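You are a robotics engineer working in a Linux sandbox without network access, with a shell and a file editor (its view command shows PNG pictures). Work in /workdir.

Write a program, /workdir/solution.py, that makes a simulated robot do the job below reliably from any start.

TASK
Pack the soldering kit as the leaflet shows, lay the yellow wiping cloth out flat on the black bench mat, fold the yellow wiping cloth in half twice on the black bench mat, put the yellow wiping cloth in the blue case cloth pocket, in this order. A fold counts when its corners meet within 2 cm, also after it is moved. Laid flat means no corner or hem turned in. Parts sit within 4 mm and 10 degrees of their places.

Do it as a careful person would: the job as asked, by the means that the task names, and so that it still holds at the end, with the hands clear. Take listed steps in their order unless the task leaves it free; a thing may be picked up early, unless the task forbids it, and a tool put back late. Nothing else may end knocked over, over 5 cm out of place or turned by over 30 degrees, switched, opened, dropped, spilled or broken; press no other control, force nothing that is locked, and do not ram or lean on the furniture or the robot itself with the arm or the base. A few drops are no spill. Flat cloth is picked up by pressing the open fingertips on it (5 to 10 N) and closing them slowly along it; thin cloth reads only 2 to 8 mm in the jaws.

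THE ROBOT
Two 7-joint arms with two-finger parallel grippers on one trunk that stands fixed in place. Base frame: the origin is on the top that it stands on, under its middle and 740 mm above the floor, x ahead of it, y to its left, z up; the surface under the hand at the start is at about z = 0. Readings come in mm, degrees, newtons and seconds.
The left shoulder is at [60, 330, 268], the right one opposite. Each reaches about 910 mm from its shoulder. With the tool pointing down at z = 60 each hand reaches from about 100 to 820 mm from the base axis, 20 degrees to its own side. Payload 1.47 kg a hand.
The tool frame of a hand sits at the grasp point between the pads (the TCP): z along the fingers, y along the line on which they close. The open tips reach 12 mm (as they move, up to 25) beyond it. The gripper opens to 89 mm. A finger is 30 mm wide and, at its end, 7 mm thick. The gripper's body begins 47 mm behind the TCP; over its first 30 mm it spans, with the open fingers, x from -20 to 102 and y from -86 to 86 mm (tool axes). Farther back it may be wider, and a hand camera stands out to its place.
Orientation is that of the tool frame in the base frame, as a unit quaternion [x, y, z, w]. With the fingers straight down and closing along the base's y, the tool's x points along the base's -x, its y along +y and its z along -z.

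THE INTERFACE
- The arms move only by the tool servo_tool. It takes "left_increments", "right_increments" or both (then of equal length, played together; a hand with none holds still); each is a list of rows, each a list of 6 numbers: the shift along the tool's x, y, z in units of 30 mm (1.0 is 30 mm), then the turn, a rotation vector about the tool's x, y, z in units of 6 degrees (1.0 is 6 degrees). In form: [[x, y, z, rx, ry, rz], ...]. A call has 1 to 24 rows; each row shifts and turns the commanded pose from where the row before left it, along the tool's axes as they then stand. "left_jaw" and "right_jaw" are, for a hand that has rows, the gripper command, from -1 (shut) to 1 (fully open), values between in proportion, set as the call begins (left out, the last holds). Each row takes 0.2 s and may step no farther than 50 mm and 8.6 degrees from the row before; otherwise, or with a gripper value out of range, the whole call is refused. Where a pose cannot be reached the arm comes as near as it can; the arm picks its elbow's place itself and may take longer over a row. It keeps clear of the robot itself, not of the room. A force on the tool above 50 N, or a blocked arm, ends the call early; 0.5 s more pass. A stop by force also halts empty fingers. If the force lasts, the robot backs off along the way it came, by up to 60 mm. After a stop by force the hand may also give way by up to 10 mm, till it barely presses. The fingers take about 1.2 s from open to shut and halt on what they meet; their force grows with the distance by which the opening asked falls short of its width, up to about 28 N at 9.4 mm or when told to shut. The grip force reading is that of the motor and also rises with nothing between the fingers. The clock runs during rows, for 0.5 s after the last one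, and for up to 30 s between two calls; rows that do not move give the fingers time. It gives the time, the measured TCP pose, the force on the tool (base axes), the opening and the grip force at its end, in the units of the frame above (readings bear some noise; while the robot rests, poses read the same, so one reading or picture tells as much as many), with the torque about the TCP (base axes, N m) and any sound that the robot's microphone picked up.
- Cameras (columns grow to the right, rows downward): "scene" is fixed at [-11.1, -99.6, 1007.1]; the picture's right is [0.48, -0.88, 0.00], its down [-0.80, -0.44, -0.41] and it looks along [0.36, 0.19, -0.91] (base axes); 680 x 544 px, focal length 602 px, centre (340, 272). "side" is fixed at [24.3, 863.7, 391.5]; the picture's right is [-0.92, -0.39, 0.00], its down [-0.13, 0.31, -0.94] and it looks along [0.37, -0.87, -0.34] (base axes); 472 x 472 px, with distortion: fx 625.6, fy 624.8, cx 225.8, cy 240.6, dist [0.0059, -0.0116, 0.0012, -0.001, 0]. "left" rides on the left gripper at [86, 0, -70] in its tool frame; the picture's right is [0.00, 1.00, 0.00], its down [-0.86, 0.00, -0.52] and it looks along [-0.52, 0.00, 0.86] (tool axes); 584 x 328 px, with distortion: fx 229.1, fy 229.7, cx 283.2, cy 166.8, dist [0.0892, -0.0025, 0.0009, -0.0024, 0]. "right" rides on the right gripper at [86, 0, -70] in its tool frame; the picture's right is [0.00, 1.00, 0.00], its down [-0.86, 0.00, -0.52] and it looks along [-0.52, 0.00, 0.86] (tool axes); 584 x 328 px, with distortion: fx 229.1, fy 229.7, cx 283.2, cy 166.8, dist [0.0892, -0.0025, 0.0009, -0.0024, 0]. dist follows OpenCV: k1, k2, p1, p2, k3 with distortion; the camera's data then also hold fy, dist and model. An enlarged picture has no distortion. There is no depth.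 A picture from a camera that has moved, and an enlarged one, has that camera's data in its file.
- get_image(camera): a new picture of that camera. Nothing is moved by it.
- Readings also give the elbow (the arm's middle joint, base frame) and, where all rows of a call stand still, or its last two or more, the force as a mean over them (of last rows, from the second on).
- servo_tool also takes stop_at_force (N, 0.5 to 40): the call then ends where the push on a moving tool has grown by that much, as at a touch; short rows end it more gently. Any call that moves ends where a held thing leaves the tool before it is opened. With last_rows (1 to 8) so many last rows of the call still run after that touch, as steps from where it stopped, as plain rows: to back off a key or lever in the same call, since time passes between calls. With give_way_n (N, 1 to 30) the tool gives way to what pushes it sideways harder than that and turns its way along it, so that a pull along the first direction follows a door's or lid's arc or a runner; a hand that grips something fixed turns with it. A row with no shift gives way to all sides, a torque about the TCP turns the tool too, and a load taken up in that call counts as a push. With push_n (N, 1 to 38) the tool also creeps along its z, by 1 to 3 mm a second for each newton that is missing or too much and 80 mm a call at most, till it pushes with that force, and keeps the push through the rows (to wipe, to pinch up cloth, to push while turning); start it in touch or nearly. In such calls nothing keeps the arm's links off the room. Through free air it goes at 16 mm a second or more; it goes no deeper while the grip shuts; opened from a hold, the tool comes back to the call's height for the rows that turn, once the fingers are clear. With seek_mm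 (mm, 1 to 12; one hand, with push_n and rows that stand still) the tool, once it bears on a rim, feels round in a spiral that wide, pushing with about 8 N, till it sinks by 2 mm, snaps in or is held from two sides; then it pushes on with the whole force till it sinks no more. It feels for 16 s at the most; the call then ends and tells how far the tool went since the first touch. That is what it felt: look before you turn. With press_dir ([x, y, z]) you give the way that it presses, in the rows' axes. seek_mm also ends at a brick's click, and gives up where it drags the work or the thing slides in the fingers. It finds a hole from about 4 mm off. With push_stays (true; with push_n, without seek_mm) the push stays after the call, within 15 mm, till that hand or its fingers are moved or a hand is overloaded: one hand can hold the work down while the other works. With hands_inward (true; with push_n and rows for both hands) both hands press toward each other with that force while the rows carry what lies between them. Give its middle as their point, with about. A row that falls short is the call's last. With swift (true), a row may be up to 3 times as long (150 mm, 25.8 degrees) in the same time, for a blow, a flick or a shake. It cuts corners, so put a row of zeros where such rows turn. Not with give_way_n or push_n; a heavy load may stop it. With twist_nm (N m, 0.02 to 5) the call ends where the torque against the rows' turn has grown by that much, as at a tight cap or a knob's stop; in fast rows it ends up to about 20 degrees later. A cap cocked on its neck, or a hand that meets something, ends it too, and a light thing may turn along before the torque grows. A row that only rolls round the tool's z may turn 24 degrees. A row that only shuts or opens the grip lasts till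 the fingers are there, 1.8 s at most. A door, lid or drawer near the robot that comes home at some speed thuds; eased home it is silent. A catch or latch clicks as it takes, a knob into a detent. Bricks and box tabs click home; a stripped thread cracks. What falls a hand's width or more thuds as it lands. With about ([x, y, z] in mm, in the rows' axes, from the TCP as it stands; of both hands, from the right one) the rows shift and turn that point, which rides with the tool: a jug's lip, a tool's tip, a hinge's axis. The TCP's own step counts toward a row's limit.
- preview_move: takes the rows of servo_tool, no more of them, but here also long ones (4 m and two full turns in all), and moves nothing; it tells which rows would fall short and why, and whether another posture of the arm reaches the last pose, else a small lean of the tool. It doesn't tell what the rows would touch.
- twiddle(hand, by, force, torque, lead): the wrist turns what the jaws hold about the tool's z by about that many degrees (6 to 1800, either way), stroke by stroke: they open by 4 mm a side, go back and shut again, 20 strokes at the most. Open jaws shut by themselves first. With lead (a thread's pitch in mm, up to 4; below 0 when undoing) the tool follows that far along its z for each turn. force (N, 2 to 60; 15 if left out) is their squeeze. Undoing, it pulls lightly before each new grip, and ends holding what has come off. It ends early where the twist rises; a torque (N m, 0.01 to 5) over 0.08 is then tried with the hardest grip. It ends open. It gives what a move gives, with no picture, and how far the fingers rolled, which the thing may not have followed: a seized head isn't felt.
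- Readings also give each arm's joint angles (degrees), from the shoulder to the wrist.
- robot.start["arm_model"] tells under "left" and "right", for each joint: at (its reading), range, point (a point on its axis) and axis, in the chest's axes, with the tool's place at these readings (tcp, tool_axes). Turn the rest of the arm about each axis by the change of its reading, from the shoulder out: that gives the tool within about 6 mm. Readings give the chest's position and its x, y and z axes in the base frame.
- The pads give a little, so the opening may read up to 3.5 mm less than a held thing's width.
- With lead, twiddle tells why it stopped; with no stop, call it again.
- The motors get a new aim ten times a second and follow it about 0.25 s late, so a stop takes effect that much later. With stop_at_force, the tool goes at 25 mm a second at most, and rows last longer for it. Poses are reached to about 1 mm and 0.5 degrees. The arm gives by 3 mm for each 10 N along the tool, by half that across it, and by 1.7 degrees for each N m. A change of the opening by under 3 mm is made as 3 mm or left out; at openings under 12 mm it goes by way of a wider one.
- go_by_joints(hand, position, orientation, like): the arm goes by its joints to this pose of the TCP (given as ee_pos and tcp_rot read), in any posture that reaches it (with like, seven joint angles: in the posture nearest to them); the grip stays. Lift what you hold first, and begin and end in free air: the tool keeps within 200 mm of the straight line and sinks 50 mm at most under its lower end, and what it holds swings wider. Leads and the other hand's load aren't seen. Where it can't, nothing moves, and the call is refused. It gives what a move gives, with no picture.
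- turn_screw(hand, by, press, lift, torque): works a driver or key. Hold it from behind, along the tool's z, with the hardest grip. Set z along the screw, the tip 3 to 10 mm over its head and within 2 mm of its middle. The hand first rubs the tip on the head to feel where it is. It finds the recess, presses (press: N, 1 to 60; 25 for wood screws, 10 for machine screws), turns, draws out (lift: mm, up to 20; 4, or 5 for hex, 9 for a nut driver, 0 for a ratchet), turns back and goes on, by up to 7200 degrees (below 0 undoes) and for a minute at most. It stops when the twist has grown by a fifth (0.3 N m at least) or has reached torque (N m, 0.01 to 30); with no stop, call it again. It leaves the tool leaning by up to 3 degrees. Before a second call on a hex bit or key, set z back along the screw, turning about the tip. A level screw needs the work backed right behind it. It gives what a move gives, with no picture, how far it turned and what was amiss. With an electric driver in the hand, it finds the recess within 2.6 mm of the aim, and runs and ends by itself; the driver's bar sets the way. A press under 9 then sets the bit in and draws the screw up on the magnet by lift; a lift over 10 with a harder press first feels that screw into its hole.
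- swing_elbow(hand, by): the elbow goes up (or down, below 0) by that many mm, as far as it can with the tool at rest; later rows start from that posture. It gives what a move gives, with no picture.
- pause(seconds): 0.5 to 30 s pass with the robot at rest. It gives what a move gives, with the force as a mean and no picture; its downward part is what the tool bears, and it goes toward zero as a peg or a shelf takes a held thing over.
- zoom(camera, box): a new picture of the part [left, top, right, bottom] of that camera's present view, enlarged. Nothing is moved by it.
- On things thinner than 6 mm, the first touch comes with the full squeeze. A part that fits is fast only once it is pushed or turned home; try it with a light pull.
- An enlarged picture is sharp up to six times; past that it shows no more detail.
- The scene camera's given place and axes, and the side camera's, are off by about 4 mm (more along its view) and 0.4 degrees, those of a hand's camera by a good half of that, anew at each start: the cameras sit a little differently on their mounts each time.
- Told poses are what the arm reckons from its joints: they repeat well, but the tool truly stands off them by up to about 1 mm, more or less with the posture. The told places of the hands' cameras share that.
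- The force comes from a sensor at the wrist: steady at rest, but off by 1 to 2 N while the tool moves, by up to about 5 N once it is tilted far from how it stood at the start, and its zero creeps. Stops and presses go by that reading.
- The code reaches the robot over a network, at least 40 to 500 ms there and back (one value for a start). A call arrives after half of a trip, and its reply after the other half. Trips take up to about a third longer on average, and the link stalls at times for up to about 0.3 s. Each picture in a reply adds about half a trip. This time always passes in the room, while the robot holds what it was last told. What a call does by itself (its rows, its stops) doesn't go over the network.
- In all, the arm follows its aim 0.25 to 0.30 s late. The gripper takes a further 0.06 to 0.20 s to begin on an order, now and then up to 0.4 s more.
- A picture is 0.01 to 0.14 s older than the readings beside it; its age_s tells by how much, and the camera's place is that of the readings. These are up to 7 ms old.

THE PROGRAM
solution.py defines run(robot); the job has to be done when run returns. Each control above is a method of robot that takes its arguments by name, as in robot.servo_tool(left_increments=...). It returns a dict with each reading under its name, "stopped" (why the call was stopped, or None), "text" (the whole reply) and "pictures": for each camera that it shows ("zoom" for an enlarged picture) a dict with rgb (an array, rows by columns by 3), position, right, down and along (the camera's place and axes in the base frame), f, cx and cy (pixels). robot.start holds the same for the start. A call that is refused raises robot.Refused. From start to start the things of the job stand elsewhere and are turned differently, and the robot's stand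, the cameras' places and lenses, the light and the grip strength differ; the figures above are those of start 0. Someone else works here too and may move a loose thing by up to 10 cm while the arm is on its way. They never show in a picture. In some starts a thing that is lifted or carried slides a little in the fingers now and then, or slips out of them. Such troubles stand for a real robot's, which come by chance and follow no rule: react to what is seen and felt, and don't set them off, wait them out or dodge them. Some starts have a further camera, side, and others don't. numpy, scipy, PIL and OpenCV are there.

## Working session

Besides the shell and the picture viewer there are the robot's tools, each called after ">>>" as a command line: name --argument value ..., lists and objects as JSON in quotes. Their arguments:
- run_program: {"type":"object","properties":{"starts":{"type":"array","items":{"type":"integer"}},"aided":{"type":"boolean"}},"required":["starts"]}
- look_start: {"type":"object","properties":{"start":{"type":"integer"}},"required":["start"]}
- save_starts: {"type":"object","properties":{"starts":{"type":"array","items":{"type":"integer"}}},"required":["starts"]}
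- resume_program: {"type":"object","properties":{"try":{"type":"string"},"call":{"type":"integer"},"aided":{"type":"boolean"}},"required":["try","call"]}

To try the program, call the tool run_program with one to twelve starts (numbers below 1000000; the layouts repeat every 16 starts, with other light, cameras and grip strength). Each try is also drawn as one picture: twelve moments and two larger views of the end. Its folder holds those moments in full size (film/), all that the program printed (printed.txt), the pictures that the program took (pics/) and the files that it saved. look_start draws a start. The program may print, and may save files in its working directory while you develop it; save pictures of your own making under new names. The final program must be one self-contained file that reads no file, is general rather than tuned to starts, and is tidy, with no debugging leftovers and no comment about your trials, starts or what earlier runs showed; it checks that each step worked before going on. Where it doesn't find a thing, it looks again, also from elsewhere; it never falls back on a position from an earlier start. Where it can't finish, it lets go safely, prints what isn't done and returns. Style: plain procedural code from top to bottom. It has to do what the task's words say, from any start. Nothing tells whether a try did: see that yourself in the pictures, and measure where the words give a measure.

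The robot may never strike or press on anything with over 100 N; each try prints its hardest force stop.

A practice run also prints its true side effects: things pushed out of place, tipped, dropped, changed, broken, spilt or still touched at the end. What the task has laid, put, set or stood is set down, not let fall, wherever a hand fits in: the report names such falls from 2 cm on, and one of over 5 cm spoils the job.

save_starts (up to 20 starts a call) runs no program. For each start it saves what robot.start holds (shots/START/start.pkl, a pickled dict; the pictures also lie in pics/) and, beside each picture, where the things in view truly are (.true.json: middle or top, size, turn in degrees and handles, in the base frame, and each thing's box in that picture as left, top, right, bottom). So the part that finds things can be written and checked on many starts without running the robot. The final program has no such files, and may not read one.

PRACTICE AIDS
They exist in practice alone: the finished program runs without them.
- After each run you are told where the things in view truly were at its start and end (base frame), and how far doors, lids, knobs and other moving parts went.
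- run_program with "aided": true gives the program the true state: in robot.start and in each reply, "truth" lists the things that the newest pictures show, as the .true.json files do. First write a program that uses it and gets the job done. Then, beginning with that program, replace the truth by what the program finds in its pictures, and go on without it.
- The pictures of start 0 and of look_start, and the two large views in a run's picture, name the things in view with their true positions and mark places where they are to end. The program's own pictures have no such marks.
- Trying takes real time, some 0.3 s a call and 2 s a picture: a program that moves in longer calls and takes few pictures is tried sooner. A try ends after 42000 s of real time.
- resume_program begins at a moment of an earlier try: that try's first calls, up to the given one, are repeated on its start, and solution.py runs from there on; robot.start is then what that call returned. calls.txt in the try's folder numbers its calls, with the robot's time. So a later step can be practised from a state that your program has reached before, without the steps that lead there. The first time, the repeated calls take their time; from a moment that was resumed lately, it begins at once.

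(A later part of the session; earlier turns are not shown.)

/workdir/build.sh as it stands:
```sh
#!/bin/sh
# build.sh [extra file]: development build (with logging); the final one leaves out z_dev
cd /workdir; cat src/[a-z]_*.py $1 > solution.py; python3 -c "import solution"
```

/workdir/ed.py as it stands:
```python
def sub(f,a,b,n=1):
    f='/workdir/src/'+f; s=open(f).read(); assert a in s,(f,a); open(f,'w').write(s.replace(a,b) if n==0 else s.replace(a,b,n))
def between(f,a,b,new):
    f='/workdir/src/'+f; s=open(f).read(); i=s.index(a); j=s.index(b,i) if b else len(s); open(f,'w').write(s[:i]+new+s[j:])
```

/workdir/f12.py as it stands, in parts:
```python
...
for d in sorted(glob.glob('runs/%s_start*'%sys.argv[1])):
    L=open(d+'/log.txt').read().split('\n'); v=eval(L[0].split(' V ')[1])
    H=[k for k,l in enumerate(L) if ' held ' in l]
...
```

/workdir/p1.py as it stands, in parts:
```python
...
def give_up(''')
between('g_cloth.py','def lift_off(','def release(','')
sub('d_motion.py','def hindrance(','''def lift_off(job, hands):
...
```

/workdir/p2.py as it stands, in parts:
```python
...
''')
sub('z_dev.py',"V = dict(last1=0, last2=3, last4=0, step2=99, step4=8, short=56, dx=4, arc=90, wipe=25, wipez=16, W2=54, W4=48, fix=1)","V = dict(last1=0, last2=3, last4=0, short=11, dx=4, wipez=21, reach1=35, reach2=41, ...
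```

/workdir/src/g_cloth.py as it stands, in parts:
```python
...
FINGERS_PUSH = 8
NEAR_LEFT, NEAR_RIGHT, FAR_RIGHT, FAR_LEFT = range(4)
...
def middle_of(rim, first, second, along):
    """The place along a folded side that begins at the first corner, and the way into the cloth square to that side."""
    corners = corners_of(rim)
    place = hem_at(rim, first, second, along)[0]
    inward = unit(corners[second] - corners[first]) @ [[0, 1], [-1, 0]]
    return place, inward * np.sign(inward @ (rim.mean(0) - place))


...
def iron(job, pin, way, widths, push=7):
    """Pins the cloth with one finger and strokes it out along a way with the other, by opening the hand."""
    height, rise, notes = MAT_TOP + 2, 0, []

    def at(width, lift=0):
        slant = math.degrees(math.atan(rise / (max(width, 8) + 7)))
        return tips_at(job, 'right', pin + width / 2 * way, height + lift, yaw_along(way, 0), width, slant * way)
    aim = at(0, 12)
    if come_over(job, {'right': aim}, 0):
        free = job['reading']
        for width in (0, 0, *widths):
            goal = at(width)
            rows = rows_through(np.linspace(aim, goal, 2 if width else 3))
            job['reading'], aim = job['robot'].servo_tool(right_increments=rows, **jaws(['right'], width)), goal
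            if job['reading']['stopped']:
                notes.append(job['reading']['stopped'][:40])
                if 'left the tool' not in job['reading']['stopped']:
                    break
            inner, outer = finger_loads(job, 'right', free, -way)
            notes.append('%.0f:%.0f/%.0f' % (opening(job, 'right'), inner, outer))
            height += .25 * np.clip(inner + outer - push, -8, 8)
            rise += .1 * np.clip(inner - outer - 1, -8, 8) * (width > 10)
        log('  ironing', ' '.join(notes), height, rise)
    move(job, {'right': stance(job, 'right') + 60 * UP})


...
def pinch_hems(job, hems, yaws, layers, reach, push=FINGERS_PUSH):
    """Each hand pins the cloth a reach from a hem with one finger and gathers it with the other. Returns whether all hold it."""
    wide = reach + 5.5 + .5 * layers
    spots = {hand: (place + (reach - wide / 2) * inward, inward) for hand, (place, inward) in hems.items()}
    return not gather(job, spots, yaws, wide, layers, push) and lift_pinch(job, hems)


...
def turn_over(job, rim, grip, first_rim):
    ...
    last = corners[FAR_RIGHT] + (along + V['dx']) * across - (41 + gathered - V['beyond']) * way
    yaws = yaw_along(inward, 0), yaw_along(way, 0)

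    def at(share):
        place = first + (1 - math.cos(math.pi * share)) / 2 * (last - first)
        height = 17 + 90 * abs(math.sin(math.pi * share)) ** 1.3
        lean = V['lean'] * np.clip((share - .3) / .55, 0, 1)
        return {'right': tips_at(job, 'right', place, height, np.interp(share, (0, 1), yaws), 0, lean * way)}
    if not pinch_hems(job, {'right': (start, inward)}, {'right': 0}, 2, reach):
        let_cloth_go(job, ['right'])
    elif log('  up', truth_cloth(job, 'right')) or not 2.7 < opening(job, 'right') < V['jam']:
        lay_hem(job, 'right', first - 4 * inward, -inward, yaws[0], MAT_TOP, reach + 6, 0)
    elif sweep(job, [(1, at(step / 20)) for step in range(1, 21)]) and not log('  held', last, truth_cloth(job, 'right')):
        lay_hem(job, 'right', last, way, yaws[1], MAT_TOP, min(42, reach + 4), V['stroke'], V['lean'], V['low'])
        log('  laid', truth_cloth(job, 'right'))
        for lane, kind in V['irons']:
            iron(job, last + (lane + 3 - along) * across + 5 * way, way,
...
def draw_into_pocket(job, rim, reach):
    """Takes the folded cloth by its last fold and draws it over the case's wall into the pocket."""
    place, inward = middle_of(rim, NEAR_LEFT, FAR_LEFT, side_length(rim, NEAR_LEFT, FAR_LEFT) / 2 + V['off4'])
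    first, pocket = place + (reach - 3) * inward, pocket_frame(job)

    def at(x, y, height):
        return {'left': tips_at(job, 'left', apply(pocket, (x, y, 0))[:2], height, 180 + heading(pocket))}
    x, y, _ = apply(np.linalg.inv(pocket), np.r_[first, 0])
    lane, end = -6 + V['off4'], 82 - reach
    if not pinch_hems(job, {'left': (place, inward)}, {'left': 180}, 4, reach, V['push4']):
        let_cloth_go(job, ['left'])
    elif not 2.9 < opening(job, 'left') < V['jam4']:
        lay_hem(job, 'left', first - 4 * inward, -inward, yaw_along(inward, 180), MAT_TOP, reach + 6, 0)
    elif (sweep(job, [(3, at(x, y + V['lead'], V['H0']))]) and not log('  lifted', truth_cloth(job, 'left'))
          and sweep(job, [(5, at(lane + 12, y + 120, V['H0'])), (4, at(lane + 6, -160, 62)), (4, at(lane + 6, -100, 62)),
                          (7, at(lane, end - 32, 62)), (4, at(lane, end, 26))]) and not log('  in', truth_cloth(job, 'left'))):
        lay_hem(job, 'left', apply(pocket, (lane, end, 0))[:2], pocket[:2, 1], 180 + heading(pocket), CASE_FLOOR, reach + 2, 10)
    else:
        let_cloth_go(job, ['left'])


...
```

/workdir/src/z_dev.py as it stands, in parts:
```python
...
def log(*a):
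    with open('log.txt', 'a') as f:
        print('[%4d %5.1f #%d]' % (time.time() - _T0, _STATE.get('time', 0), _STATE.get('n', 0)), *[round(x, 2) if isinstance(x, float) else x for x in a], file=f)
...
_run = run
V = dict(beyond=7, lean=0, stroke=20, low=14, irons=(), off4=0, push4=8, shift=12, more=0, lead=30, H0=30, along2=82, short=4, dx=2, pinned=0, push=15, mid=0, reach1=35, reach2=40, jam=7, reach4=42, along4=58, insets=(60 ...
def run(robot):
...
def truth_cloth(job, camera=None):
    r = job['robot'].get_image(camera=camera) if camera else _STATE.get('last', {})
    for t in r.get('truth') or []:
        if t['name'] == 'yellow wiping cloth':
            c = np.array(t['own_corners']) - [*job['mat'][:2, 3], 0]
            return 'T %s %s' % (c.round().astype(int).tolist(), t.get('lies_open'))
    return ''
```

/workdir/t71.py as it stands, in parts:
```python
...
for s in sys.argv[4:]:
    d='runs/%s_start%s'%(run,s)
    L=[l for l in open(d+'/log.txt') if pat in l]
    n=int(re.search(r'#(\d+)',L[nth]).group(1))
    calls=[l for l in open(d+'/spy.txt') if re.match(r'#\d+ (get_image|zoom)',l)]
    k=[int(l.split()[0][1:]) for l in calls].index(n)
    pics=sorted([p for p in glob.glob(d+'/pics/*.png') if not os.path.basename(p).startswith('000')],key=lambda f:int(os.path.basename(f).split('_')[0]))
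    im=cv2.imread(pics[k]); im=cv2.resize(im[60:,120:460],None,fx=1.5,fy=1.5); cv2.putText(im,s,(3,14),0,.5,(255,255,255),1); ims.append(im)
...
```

```bash
cd /workdir && for s in 4186 4221; do grep -B2 -A22 FOLDED runs/059_start$s/log.txt | head -26 | cut -c19-190 | grep -v ironing; echo; done; cat > t72.py <<'P'
# pictures logged at log lines: t72.py RUN start:pattern:nth ...
import sys,glob,os,re,cv2,numpy as np
run=sys.argv[1]; ims=[]
for a in sys.argv[2:]:
    s,pat,nth=a.split(':'); d='runs/%s_start%s'%(run,s)
    L=[l for l in open(d+'/log.txt') if pat in l]
    n=int(re.search(r'#(\d+)',L[int(nth)]).group(1))
    calls=[l for l in open(d+'/spy.txt') if re.match(r'#\d+ (get_image|zoom)',l)]
    k=[int(l.split()[0][1:]) for l in calls].index(n)
    pics=sorted([p for p in glob.glob(d+'/pics/*.png') if not os.path.basename(p).startswith('000')],key=lambda f:int(os.path.basename(f).split('_')[0]))
    im=cv2.imread(pics[k])
    if 'zoom' not in pics[k]: im=im[30:,100:480]
    im=cv2.resize(im,(480,380),interpolation=cv2.INTER_AREA); cv2.putText(im,a,(3,14),0,.5,(255,255,255),1); ims.append(im)
while len(ims)%3: ims.append(0*ims[0])
cv2.imwrite('v/m.png',np.vstack([np.hstack(ims[i:i+3]) for i in range(0,len(ims),3)]))
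P
python3 t72.py 059 '4186: up :0' '4186: held :0' '4186: cloth :-2' '4221: up :-1' '4221: held :0' '4221: cloth :-2' '4049: cloth :-2' '4049: cloth :-1' '4151: cloth :-1'
```

```text
  hang T [[119, 155, 15], [135, -170, 12], [139, -184, 13], [136, 151, 17]] 0.11
cloth [[-11, 162], [-11, -174], [125, -175], [120, 168]] 0.510 T [[119, 169, 3], [123, -165, 3], [125, -173, 3], [119, 165, 8]] 0.52
FOLDED [336.  137.  343.  132.1]
  length 0.0 40
  loads 48:2/0 48:4/2 48:3/3 40:1/5 33:7/1 23:1/4 16:4/3 10:3/4 6:10/-2 [2.2]
  shut 0 [(6.1, 20.4)]
  pinched 0 [(5.1, 17.5)]
  up T [[108, 166, 3], [123, -165, 3], [125, -171, 3], [96, 161, 12]] 0.48
  held [  41.5 -141. ] T [[117, -109, 20], [123, -165, 3], [125, -171, 3], [80, -169, 7]] 0.25
  stroke 20
  laid T [[125, -163, 31], [123, -165, 3], [125, -171, 3], [81, -170, 6]] 0.25
  k17 T [[126, -180, 10], [123, -165, 3], [126, -171, 4], [80, -169, 6]] 0.26
  k55 T [[130, -187, 3], [123, -165, 3], [126, -174, 4], [82, -176, 5]] 0.26
  k82 T [[131, -187, 3], [123, -165, 3], [126, -174, 4], [84, -176, 6]] 0.26
cloth [[-1, -21], [-1, -187], [131, -189], [140, -20]] 0.262 T [[131, -187, 3], [123, -165, 3], [126, -174, 4], [84, -176, 6]] 0.26
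FOLDED [166.  133.  169.2 142. ]
  loads 44:3/1 44:3/2 44:1/5 36:4/3 26:5/2 18:5/2 19:-1/11 11:-2/19 [3.7]
  shut 0 [(11.2, 23.9)]
  pinched 0 [(11.2, 23.1)]
  lifted T [[144, -152, 3], [127, -143, 3], [136, -141, 3], [95, -148, 6]] 0.24
  in T [[187, 243, 5], [171, 256, 5], [180, 260, 5], [143, 247, 7]] 0.24
  stroke 8
cloth [[35, 394], [47, 236], [188, 243], [169, 409]] 0.251 T [[187, 243, 5], [171, 256, 5], [181, 260, 5], [143, 247, 7]] 0.26

  hang T [[122, 156, 14], [141, -174, 11], [147, -184, 14], [140, 152, 15]] 0.09
cloth [[-12, 162], [-9, -175], [126, -175], [127, 165]] 0.506 T [[112, 165, 9], [123, -167, 3], [125, -173, 3], [119, 163, 19]] 0.51
FOLDED [337. 136. 340. 140.]
  length 0.0 40
  loads 48:1/2 48:3/3 48:3/3 40:5/2 31:3/3 26:3/5 18:5/4 12:5/2 9:8/1 [1.9]
  shut 0 [(8.8, 26.8)]
  pinched 0 [(7.3, 24.7)]
  up T [[93, 166, 19], [123, -167, 3], [125, -172, 3], [101, 162, 19]] 0.48
  stroke 0
cloth [[-8, 163], [-7, -175], [127, -172], [109, 164]] 0.486 T [[98, 169, 3], [123, -167, 3], [126, -170, 3], [108, 166, 4]] 0.5
  length 6.08 38
  loads 44:1/2 44:3/1 44:3/3 38:5/2 29:1/4 24:3/4 16:6/2 12:4/3 6:5/6 [1.8]
  shut 0 [(6.0, 18.2)]
  pinched 0 [(3.1, 27.0)]
  up T [[98, 167, 3], [120, -165, 3], [122, -165, 4], [96, 165, 6]] 0.46
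  held [  43.4 -128.2] T [[130, -113, 28], [120, -165, 3], [123, -166, 4], [84, -167, 12]] 0.25
  stroke 50
  laid T [[134, -223, 26], [120, -165, 3], [123, -167, 4], [78, -249, 7]] 0.3
  i30 T [[136, -228, 23], [120, -165, 3], [123, -167, 4], [79, -248, 7]] 0.3
  k30 T [[139, -231, 21], [120, -165, 3], [123, -167, 4], [81, -248, 5]] 0.3
cloth [[-2, -47], [13, -246], [146, -235], [134, -47]] 0.296 T [[139, -231, 21], [120, -165, 3], [123, -167, 4], [81, -248, 5]] 0.3
FOLDED [199.6 133.5 188.4 137. ]
  loads 57:3/0 58:3/4 58:3/7 52:6/6 43:5/7 34:7/7 26:10/3 19:5/11 22:4/7 10:1/23 [3.8]
  shut 0 [(10.4, 24.2)]
Traceback (most recent call last):
  File "/workdir/t72.py", line 9, in <module>
    k=[int(l.split()[0][1:]) for l in calls].index(n)
ValueError: 135 is not in list
```

View /workdir/v/m.png

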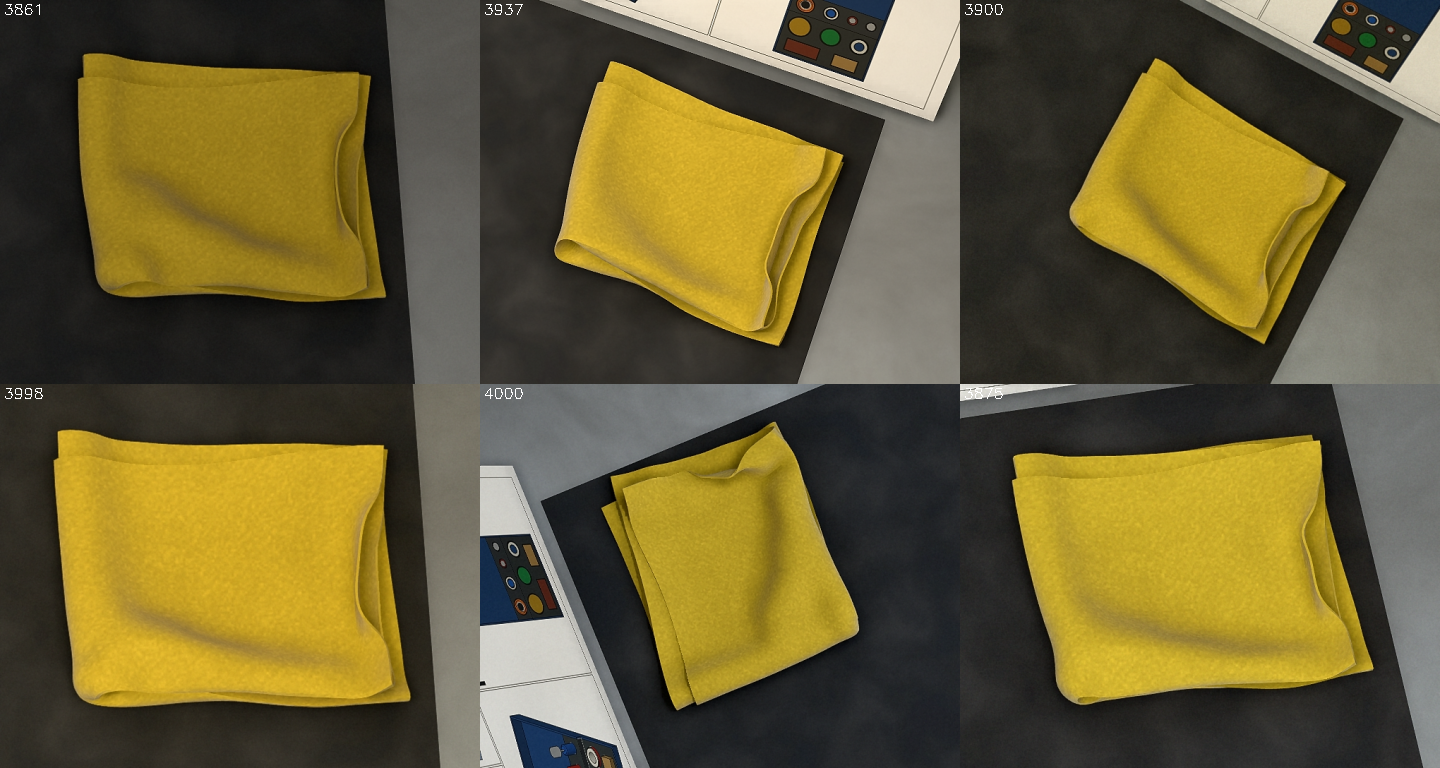

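```bash
cd /workdir && python3 t72.py 059 '4186: up T:0' '4186: held [:0' '4186:] cloth :-2' '4221: up T:-1' '4221: held [:0' '4221:] cloth :-2' '4049: up T:0' '4049:] cloth :-2' '4049:] cloth :-1'
```

```text
(no output)
```

View /workdir/v/m.png

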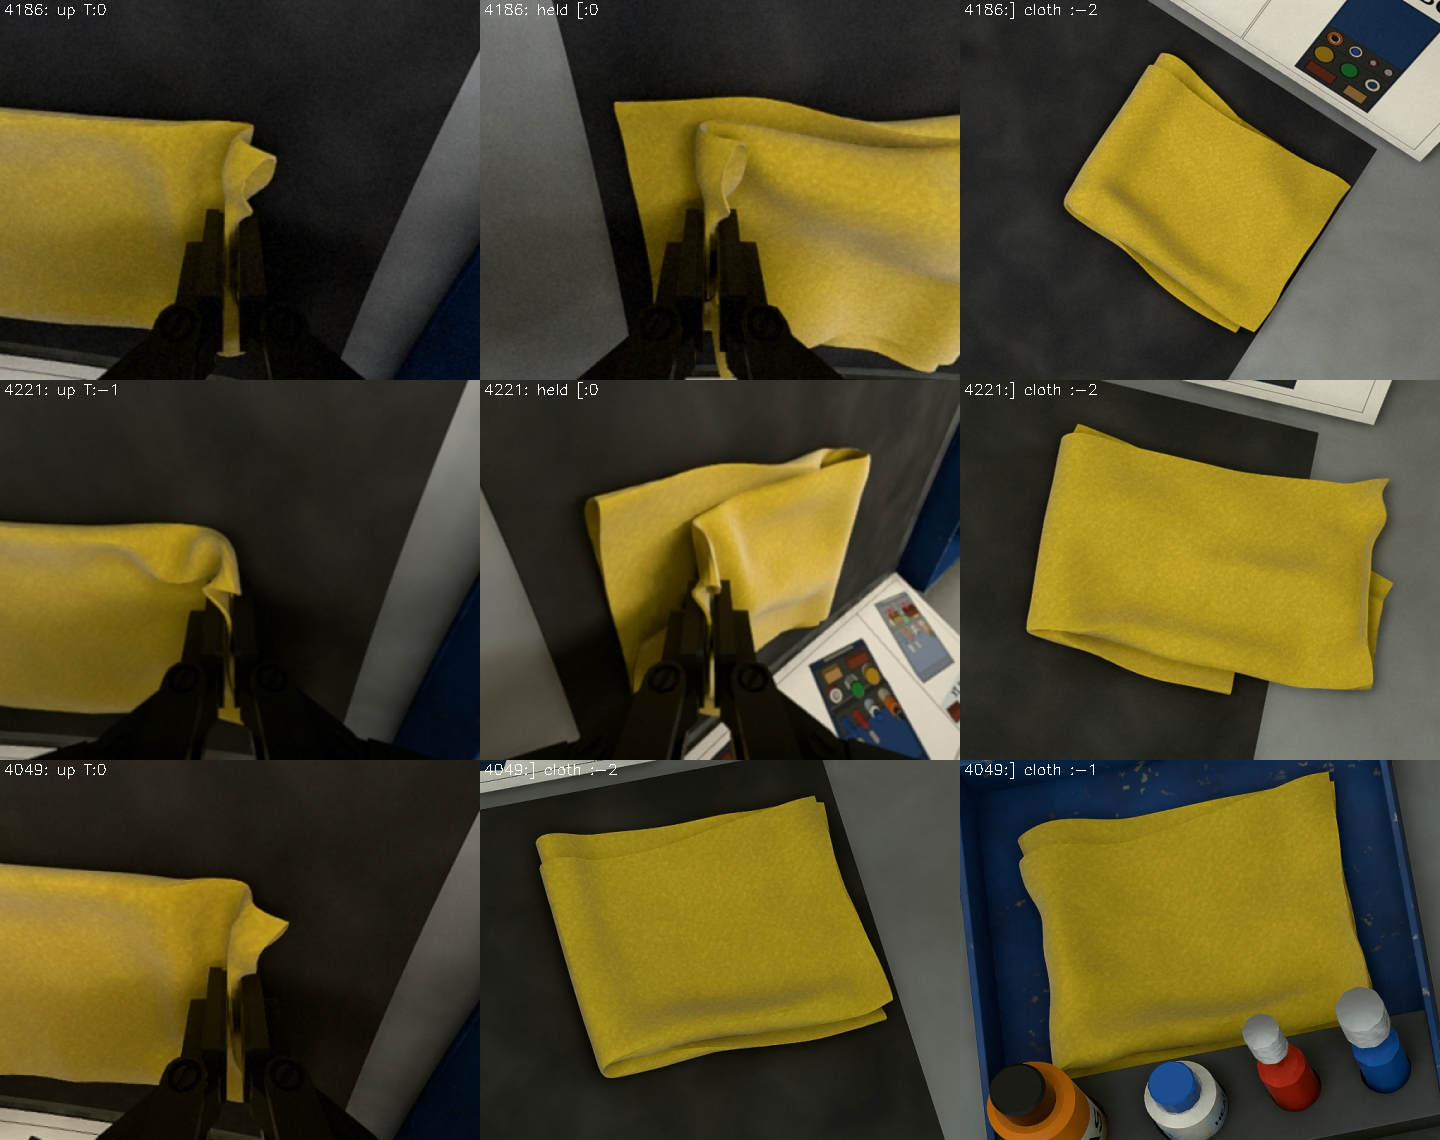

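```bash
cd /workdir && cat > f13.py <<'P'
# A and D when flat, after fold 1, lifted and held in fold 2: f13.py RUNS
import sys,glob,re,numpy as np
def T(l): return np.array(eval(l.split('T ',1)[1].rsplit(' ',1)[0]))
f=lambda p:'%4d %4d %2d'%tuple(p)
for run in sys.argv[1:]:
  for d in sorted(glob.glob('runs/%s_start*'%run)):
    L=open(d+'/log.txt').read().split('\n')
    F=[k for k,l in enumerate(L) if 'FOLDED' in l]
    if not F: continue
    cl=[l for l in L[:F[0]] if '] cloth ' in l]
    flat,one=T(cl[-2]),T(cl[-1])
    up=[l for l in L if ' up T' in l]; held=[l for l in L if ' held [' in l]
    o=[re.search(r'\(([\d.]+)',l).group(1) for l in L[F[0]:F[1] if len(F)>1 else None] if 'pinched' in l]
    if not held: continue
    u,h=T(up[-1]),T(held[-1])
    print(d[-4:],'flat zA %2d zD %2d'%(flat[0][2],flat[3][2]),'| A',f(one[0]),'D',f(one[3]),'| up dA',f(u[0]-one[0]*[1,1,0]),'dD',f(u[3]-one[3]*[1,1,0]),'| held A',f(h[0]-h[1]*[1,1,0]),'D',f(h[3]-h[1]*[1,1,0]),*o)
P
python3 f13.py 058 059
```

```text
3851 flat zA  8 zD  3 | A  121  170  3 D  121  164  5 | up dA  -14   -5  3 dD  -25   -4 22 | held A  -21   80  8 D  -24   72 41 4.9
3861 flat zA  9 zD  3 | A   95  169  3 D   95  165  5 | up dA  -11   -3  3 dD  -12    1  5 | held A   -8   66 10 D   -7   64 12 5.5
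3875 flat zA  3 zD  4 | A  119  173  3 D  118  164  8 | up dA  -18   -3  3 dD  -18    1 11 | held A  -26   71 13 D  -26   66 38 6.7
3900 flat zA  7 zD  5 | A   95  169  3 D   94  162  6 | up dA  -12   -5  3 dD  -12    0  6 | held A  -11   71  9 D   -9   71 16 5.3
3919 flat zA  4 zD  5 | A  118  170  3 D  117  166  5 | up dA  -16   -3  4 dD  -17    2  6 | held A   -3   84 25 D   -1   84 31 2.4 3.3
3928 flat zA  7 zD  3 | A   94  172  3 D   95  166  7 | up dA  -17   -8  8 dD  -29   -3 27 | held A    2   61 20 D  -23    7 49 8.5 8.5 3.2
3937 flat zA  7 zD  3 | A  120  169  3 D  122  163  3 | up dA  -15   -5  3 dD  -15   -1  4 | held A  -10   71  9 D   -9   71 11 4.8
3956 flat zA  5 zD  5 | A   95  170  3 D   94  166  5 | up dA  -10   -2  3 dD  -10    1  5 | held A  -15   70  9 D  -13   69 12 5.6
3978 flat zA 12 zD  7 | A  121  166  3 D  120  164  5 | up dA   -9   -3  3 dD   -9   -1  4 | held A   -3   72 10 D   -3   72 12 5.9
3998 flat zA  6 zD  5 | A   96  170  3 D   97  164  5 | up dA  -11   -4  3 dD  -13    1  5 | held A   -7   72 10 D   -6   70 16 5.0
4000 flat zA  6 zD  3 | A  120  166  3 D  121  161  4 | up dA  -26   -1  9 dD  -24    3 10 | held A  -24   52 36 D  -29   -9 31 3.2
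4018 flat zA  6 zD  3 | A   96  166  3 D   96  162  5 | up dA  -11   -3  3 dD  -12    1  5 | held A   -8   73 10 D   -7   71 13 5.5
4032 flat zA  3 zD  3 | A  117  169  9 D  122  166  8 | up dA  -17   -4  3 dD  -18    1  3 | held A   -2   70 15 D   -1   70 16 9.0 3.8
4049 flat zA  6 zD  4 | A  118  166  3 D  120  163  5 | up dA  -12   -3  3 dD  -14   -1  5 | held A   -9   62 10 D   -7   61 14 5.4
4066 flat zA  6 zD  3 | A  119  169  3 D  117  165  5 | up dA  -15   -5  3 dD  -15   -3 13 | held A   -7   56 11 D  -14   -4 34 3.2
4083 flat zA  6 zD  5 | A  118  170  3 D  118  164  7 | up dA  -13   -3  3 dD  -25   -3 13 | held A  -22   68  8 D  -23   63 39 4.8
4100 flat zA  5 zD  6 | A  119  168  3 D  119  163  5 | up dA  -11   -5  3 dD  -12   -1  5 | held A  -11   60 27 D  -11   56 35 5.5
4117 flat zA  8 zD  3 | A  118  168  3 D  119  166  4 | up dA  -12   -5  3 dD  -14   -3  5 | held A  -11   66 23 D  -12   64 26 5.5
4134 flat zA 10 zD  4 | A  117  169  3 D  118  162  5 | up dA  -12   -3  3 dD  -24   -1 18 | held A  -20   68  8 D  -22   61 43 4.7
4151 flat zA  6 zD 11 | A  120  170  3 D  123  148  8 | up dA  -17   -3  3 dD  -16   12 23 | held A  -19   65  9 D  -27   12 42 5.3
4169 flat zA  7 zD  7 | A  116  170  3 D  118  165  3 | up dA  -14   -5  3 dD  -13   -1  4 | held A  -15   65  9 D  -10   63 13 5.5
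4186 flat zA  6 zD  4 | A  119  169  3 D  119  165  8 | up dA  -11   -3  3 dD  -23   -4 12 | held A   -6   56 20 D  -43   -4  7 5.1
4203 flat zA  5 zD  3 | A  120  169  3 D  119  164  5 | up dA  -13   -5  3 dD  -11   -1  5 | held A   -4   49 11 D   -3   48 22 5.2
4221 flat zA  7 zD  7 | A  112  165  9 D  119  163 19 | up dA  -14    2  3 dD  -23    2  6 | held A   10   52 28 D  -36   -2 12 7.3 3.1
```

```bash
cd /workdir && python3 - <<'P'
from ed import *
sub('g_cloth.py','''np.clip(inner + outer - push, -8, 8)
            rises''','''np.clip(inner + outer - (push if width > 28 or not V['soft'] else FINGERS_PUSH), -8, 8)
            rises''')
sub('g_cloth.py','''    if not pinch_hems(job, {'right': (start, inward)}, {'right': 0}, 2, reach):''','''    if V['pre'] and rim is first_rim:
        iron(job, middle_of(rim, FAR_LEFT, NEAR_LEFT, 20)[0] + 42 * inward, -inward, (13, 22, 31, 42))
        log('  pre', truth_cloth(job, 'right'))
    if not pinch_hems(job, {'right': (start, inward)}, {'right': 0}, 2, reach):''')
sub('g_cloth.py',"lane, end = -6 + V['off4'], 82 - reach","lane, end = 2 + V['off4'], 76 - reach")
sub('z_dev.py',"V = dict(beyond=7,","V = dict(soft=0, pre=0, beyond=1,")
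P
cat > /tmp/e.py <<'P'
VARIANTS = [
 dict(along2=45, irons=[(27,'i')], reach4=50, soft=1),
 dict(along2=58, irons=[(58,'i'),(17,'i')], reach4=58),
 dict(along2=70, pre=1, irons=[(70,'i'),(17,'i')], reach4=66, soft=1),
 dict(along2=45, irons=[(50,'i'),(17,'i')], reach4=58, off4=-12),
 dict(along2=58, irons=[(17,'i')], reach4=66, off4=-12, soft=1),
 dict(along2=58, pre=1, irons=[(22,'i')], reach4=50, off4=-12)]
P
./build.sh /tmp/e.py && for k in 2; do python3 mock.py $((4224+16*k+14)); grep -i 'trace\|pre \|i17\|lifted' /tmp/mock/x_start$((4224+16*k+14))/log.txt | cut -c1-100; done;  cp -r src bak/src_060; python3 -c "print(4224//16%6,[4224+16*k+l for k,l in enumerate([8,12,14,15,3,11,0,5,2,6,10,13])])"
```

```text
Not done: the cloth is not in the pocket
4270 ok, sim 616
[  32 523.4 #582]   pre T [[-112, -140, 16], [-135, -324, 1], [137, -354, 1], [148, -125, 3]] 0.64
[  32 568.3 #630]   i17 T [[-112, -140, 16], [-135, -324, 1], [137, -354, 1], [148, -125, 3]] 0.64
[  32 596.6 #662]   lifted T [[-112, -140, 16], [-135, -324, 1], [137, -354, 1], [148, -125, 3]] 0.6
0 [4232, 4252, 4270, 4287, 4291, 4315, 4320, 4341, 4354, 4374, 4394, 4413]
```

```bash
cd /workdir && python3 - <<'P'
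from ed import *
sub('g_cloth.py',"(push if width > 28 or not V['soft'] else FINGERS_PUSH)","(push if width > 15 or not V['soft'] else min(push, FINGERS_PUSH - 2 * (layers == 0)))")
P
./build.sh /tmp/e.py && python3 mock.py 4270; rm -r bak/src_060; cp -r src bak/src_060
```

```text
Not done: the cloth is not in the pocket
4270 ok, sim 616
```

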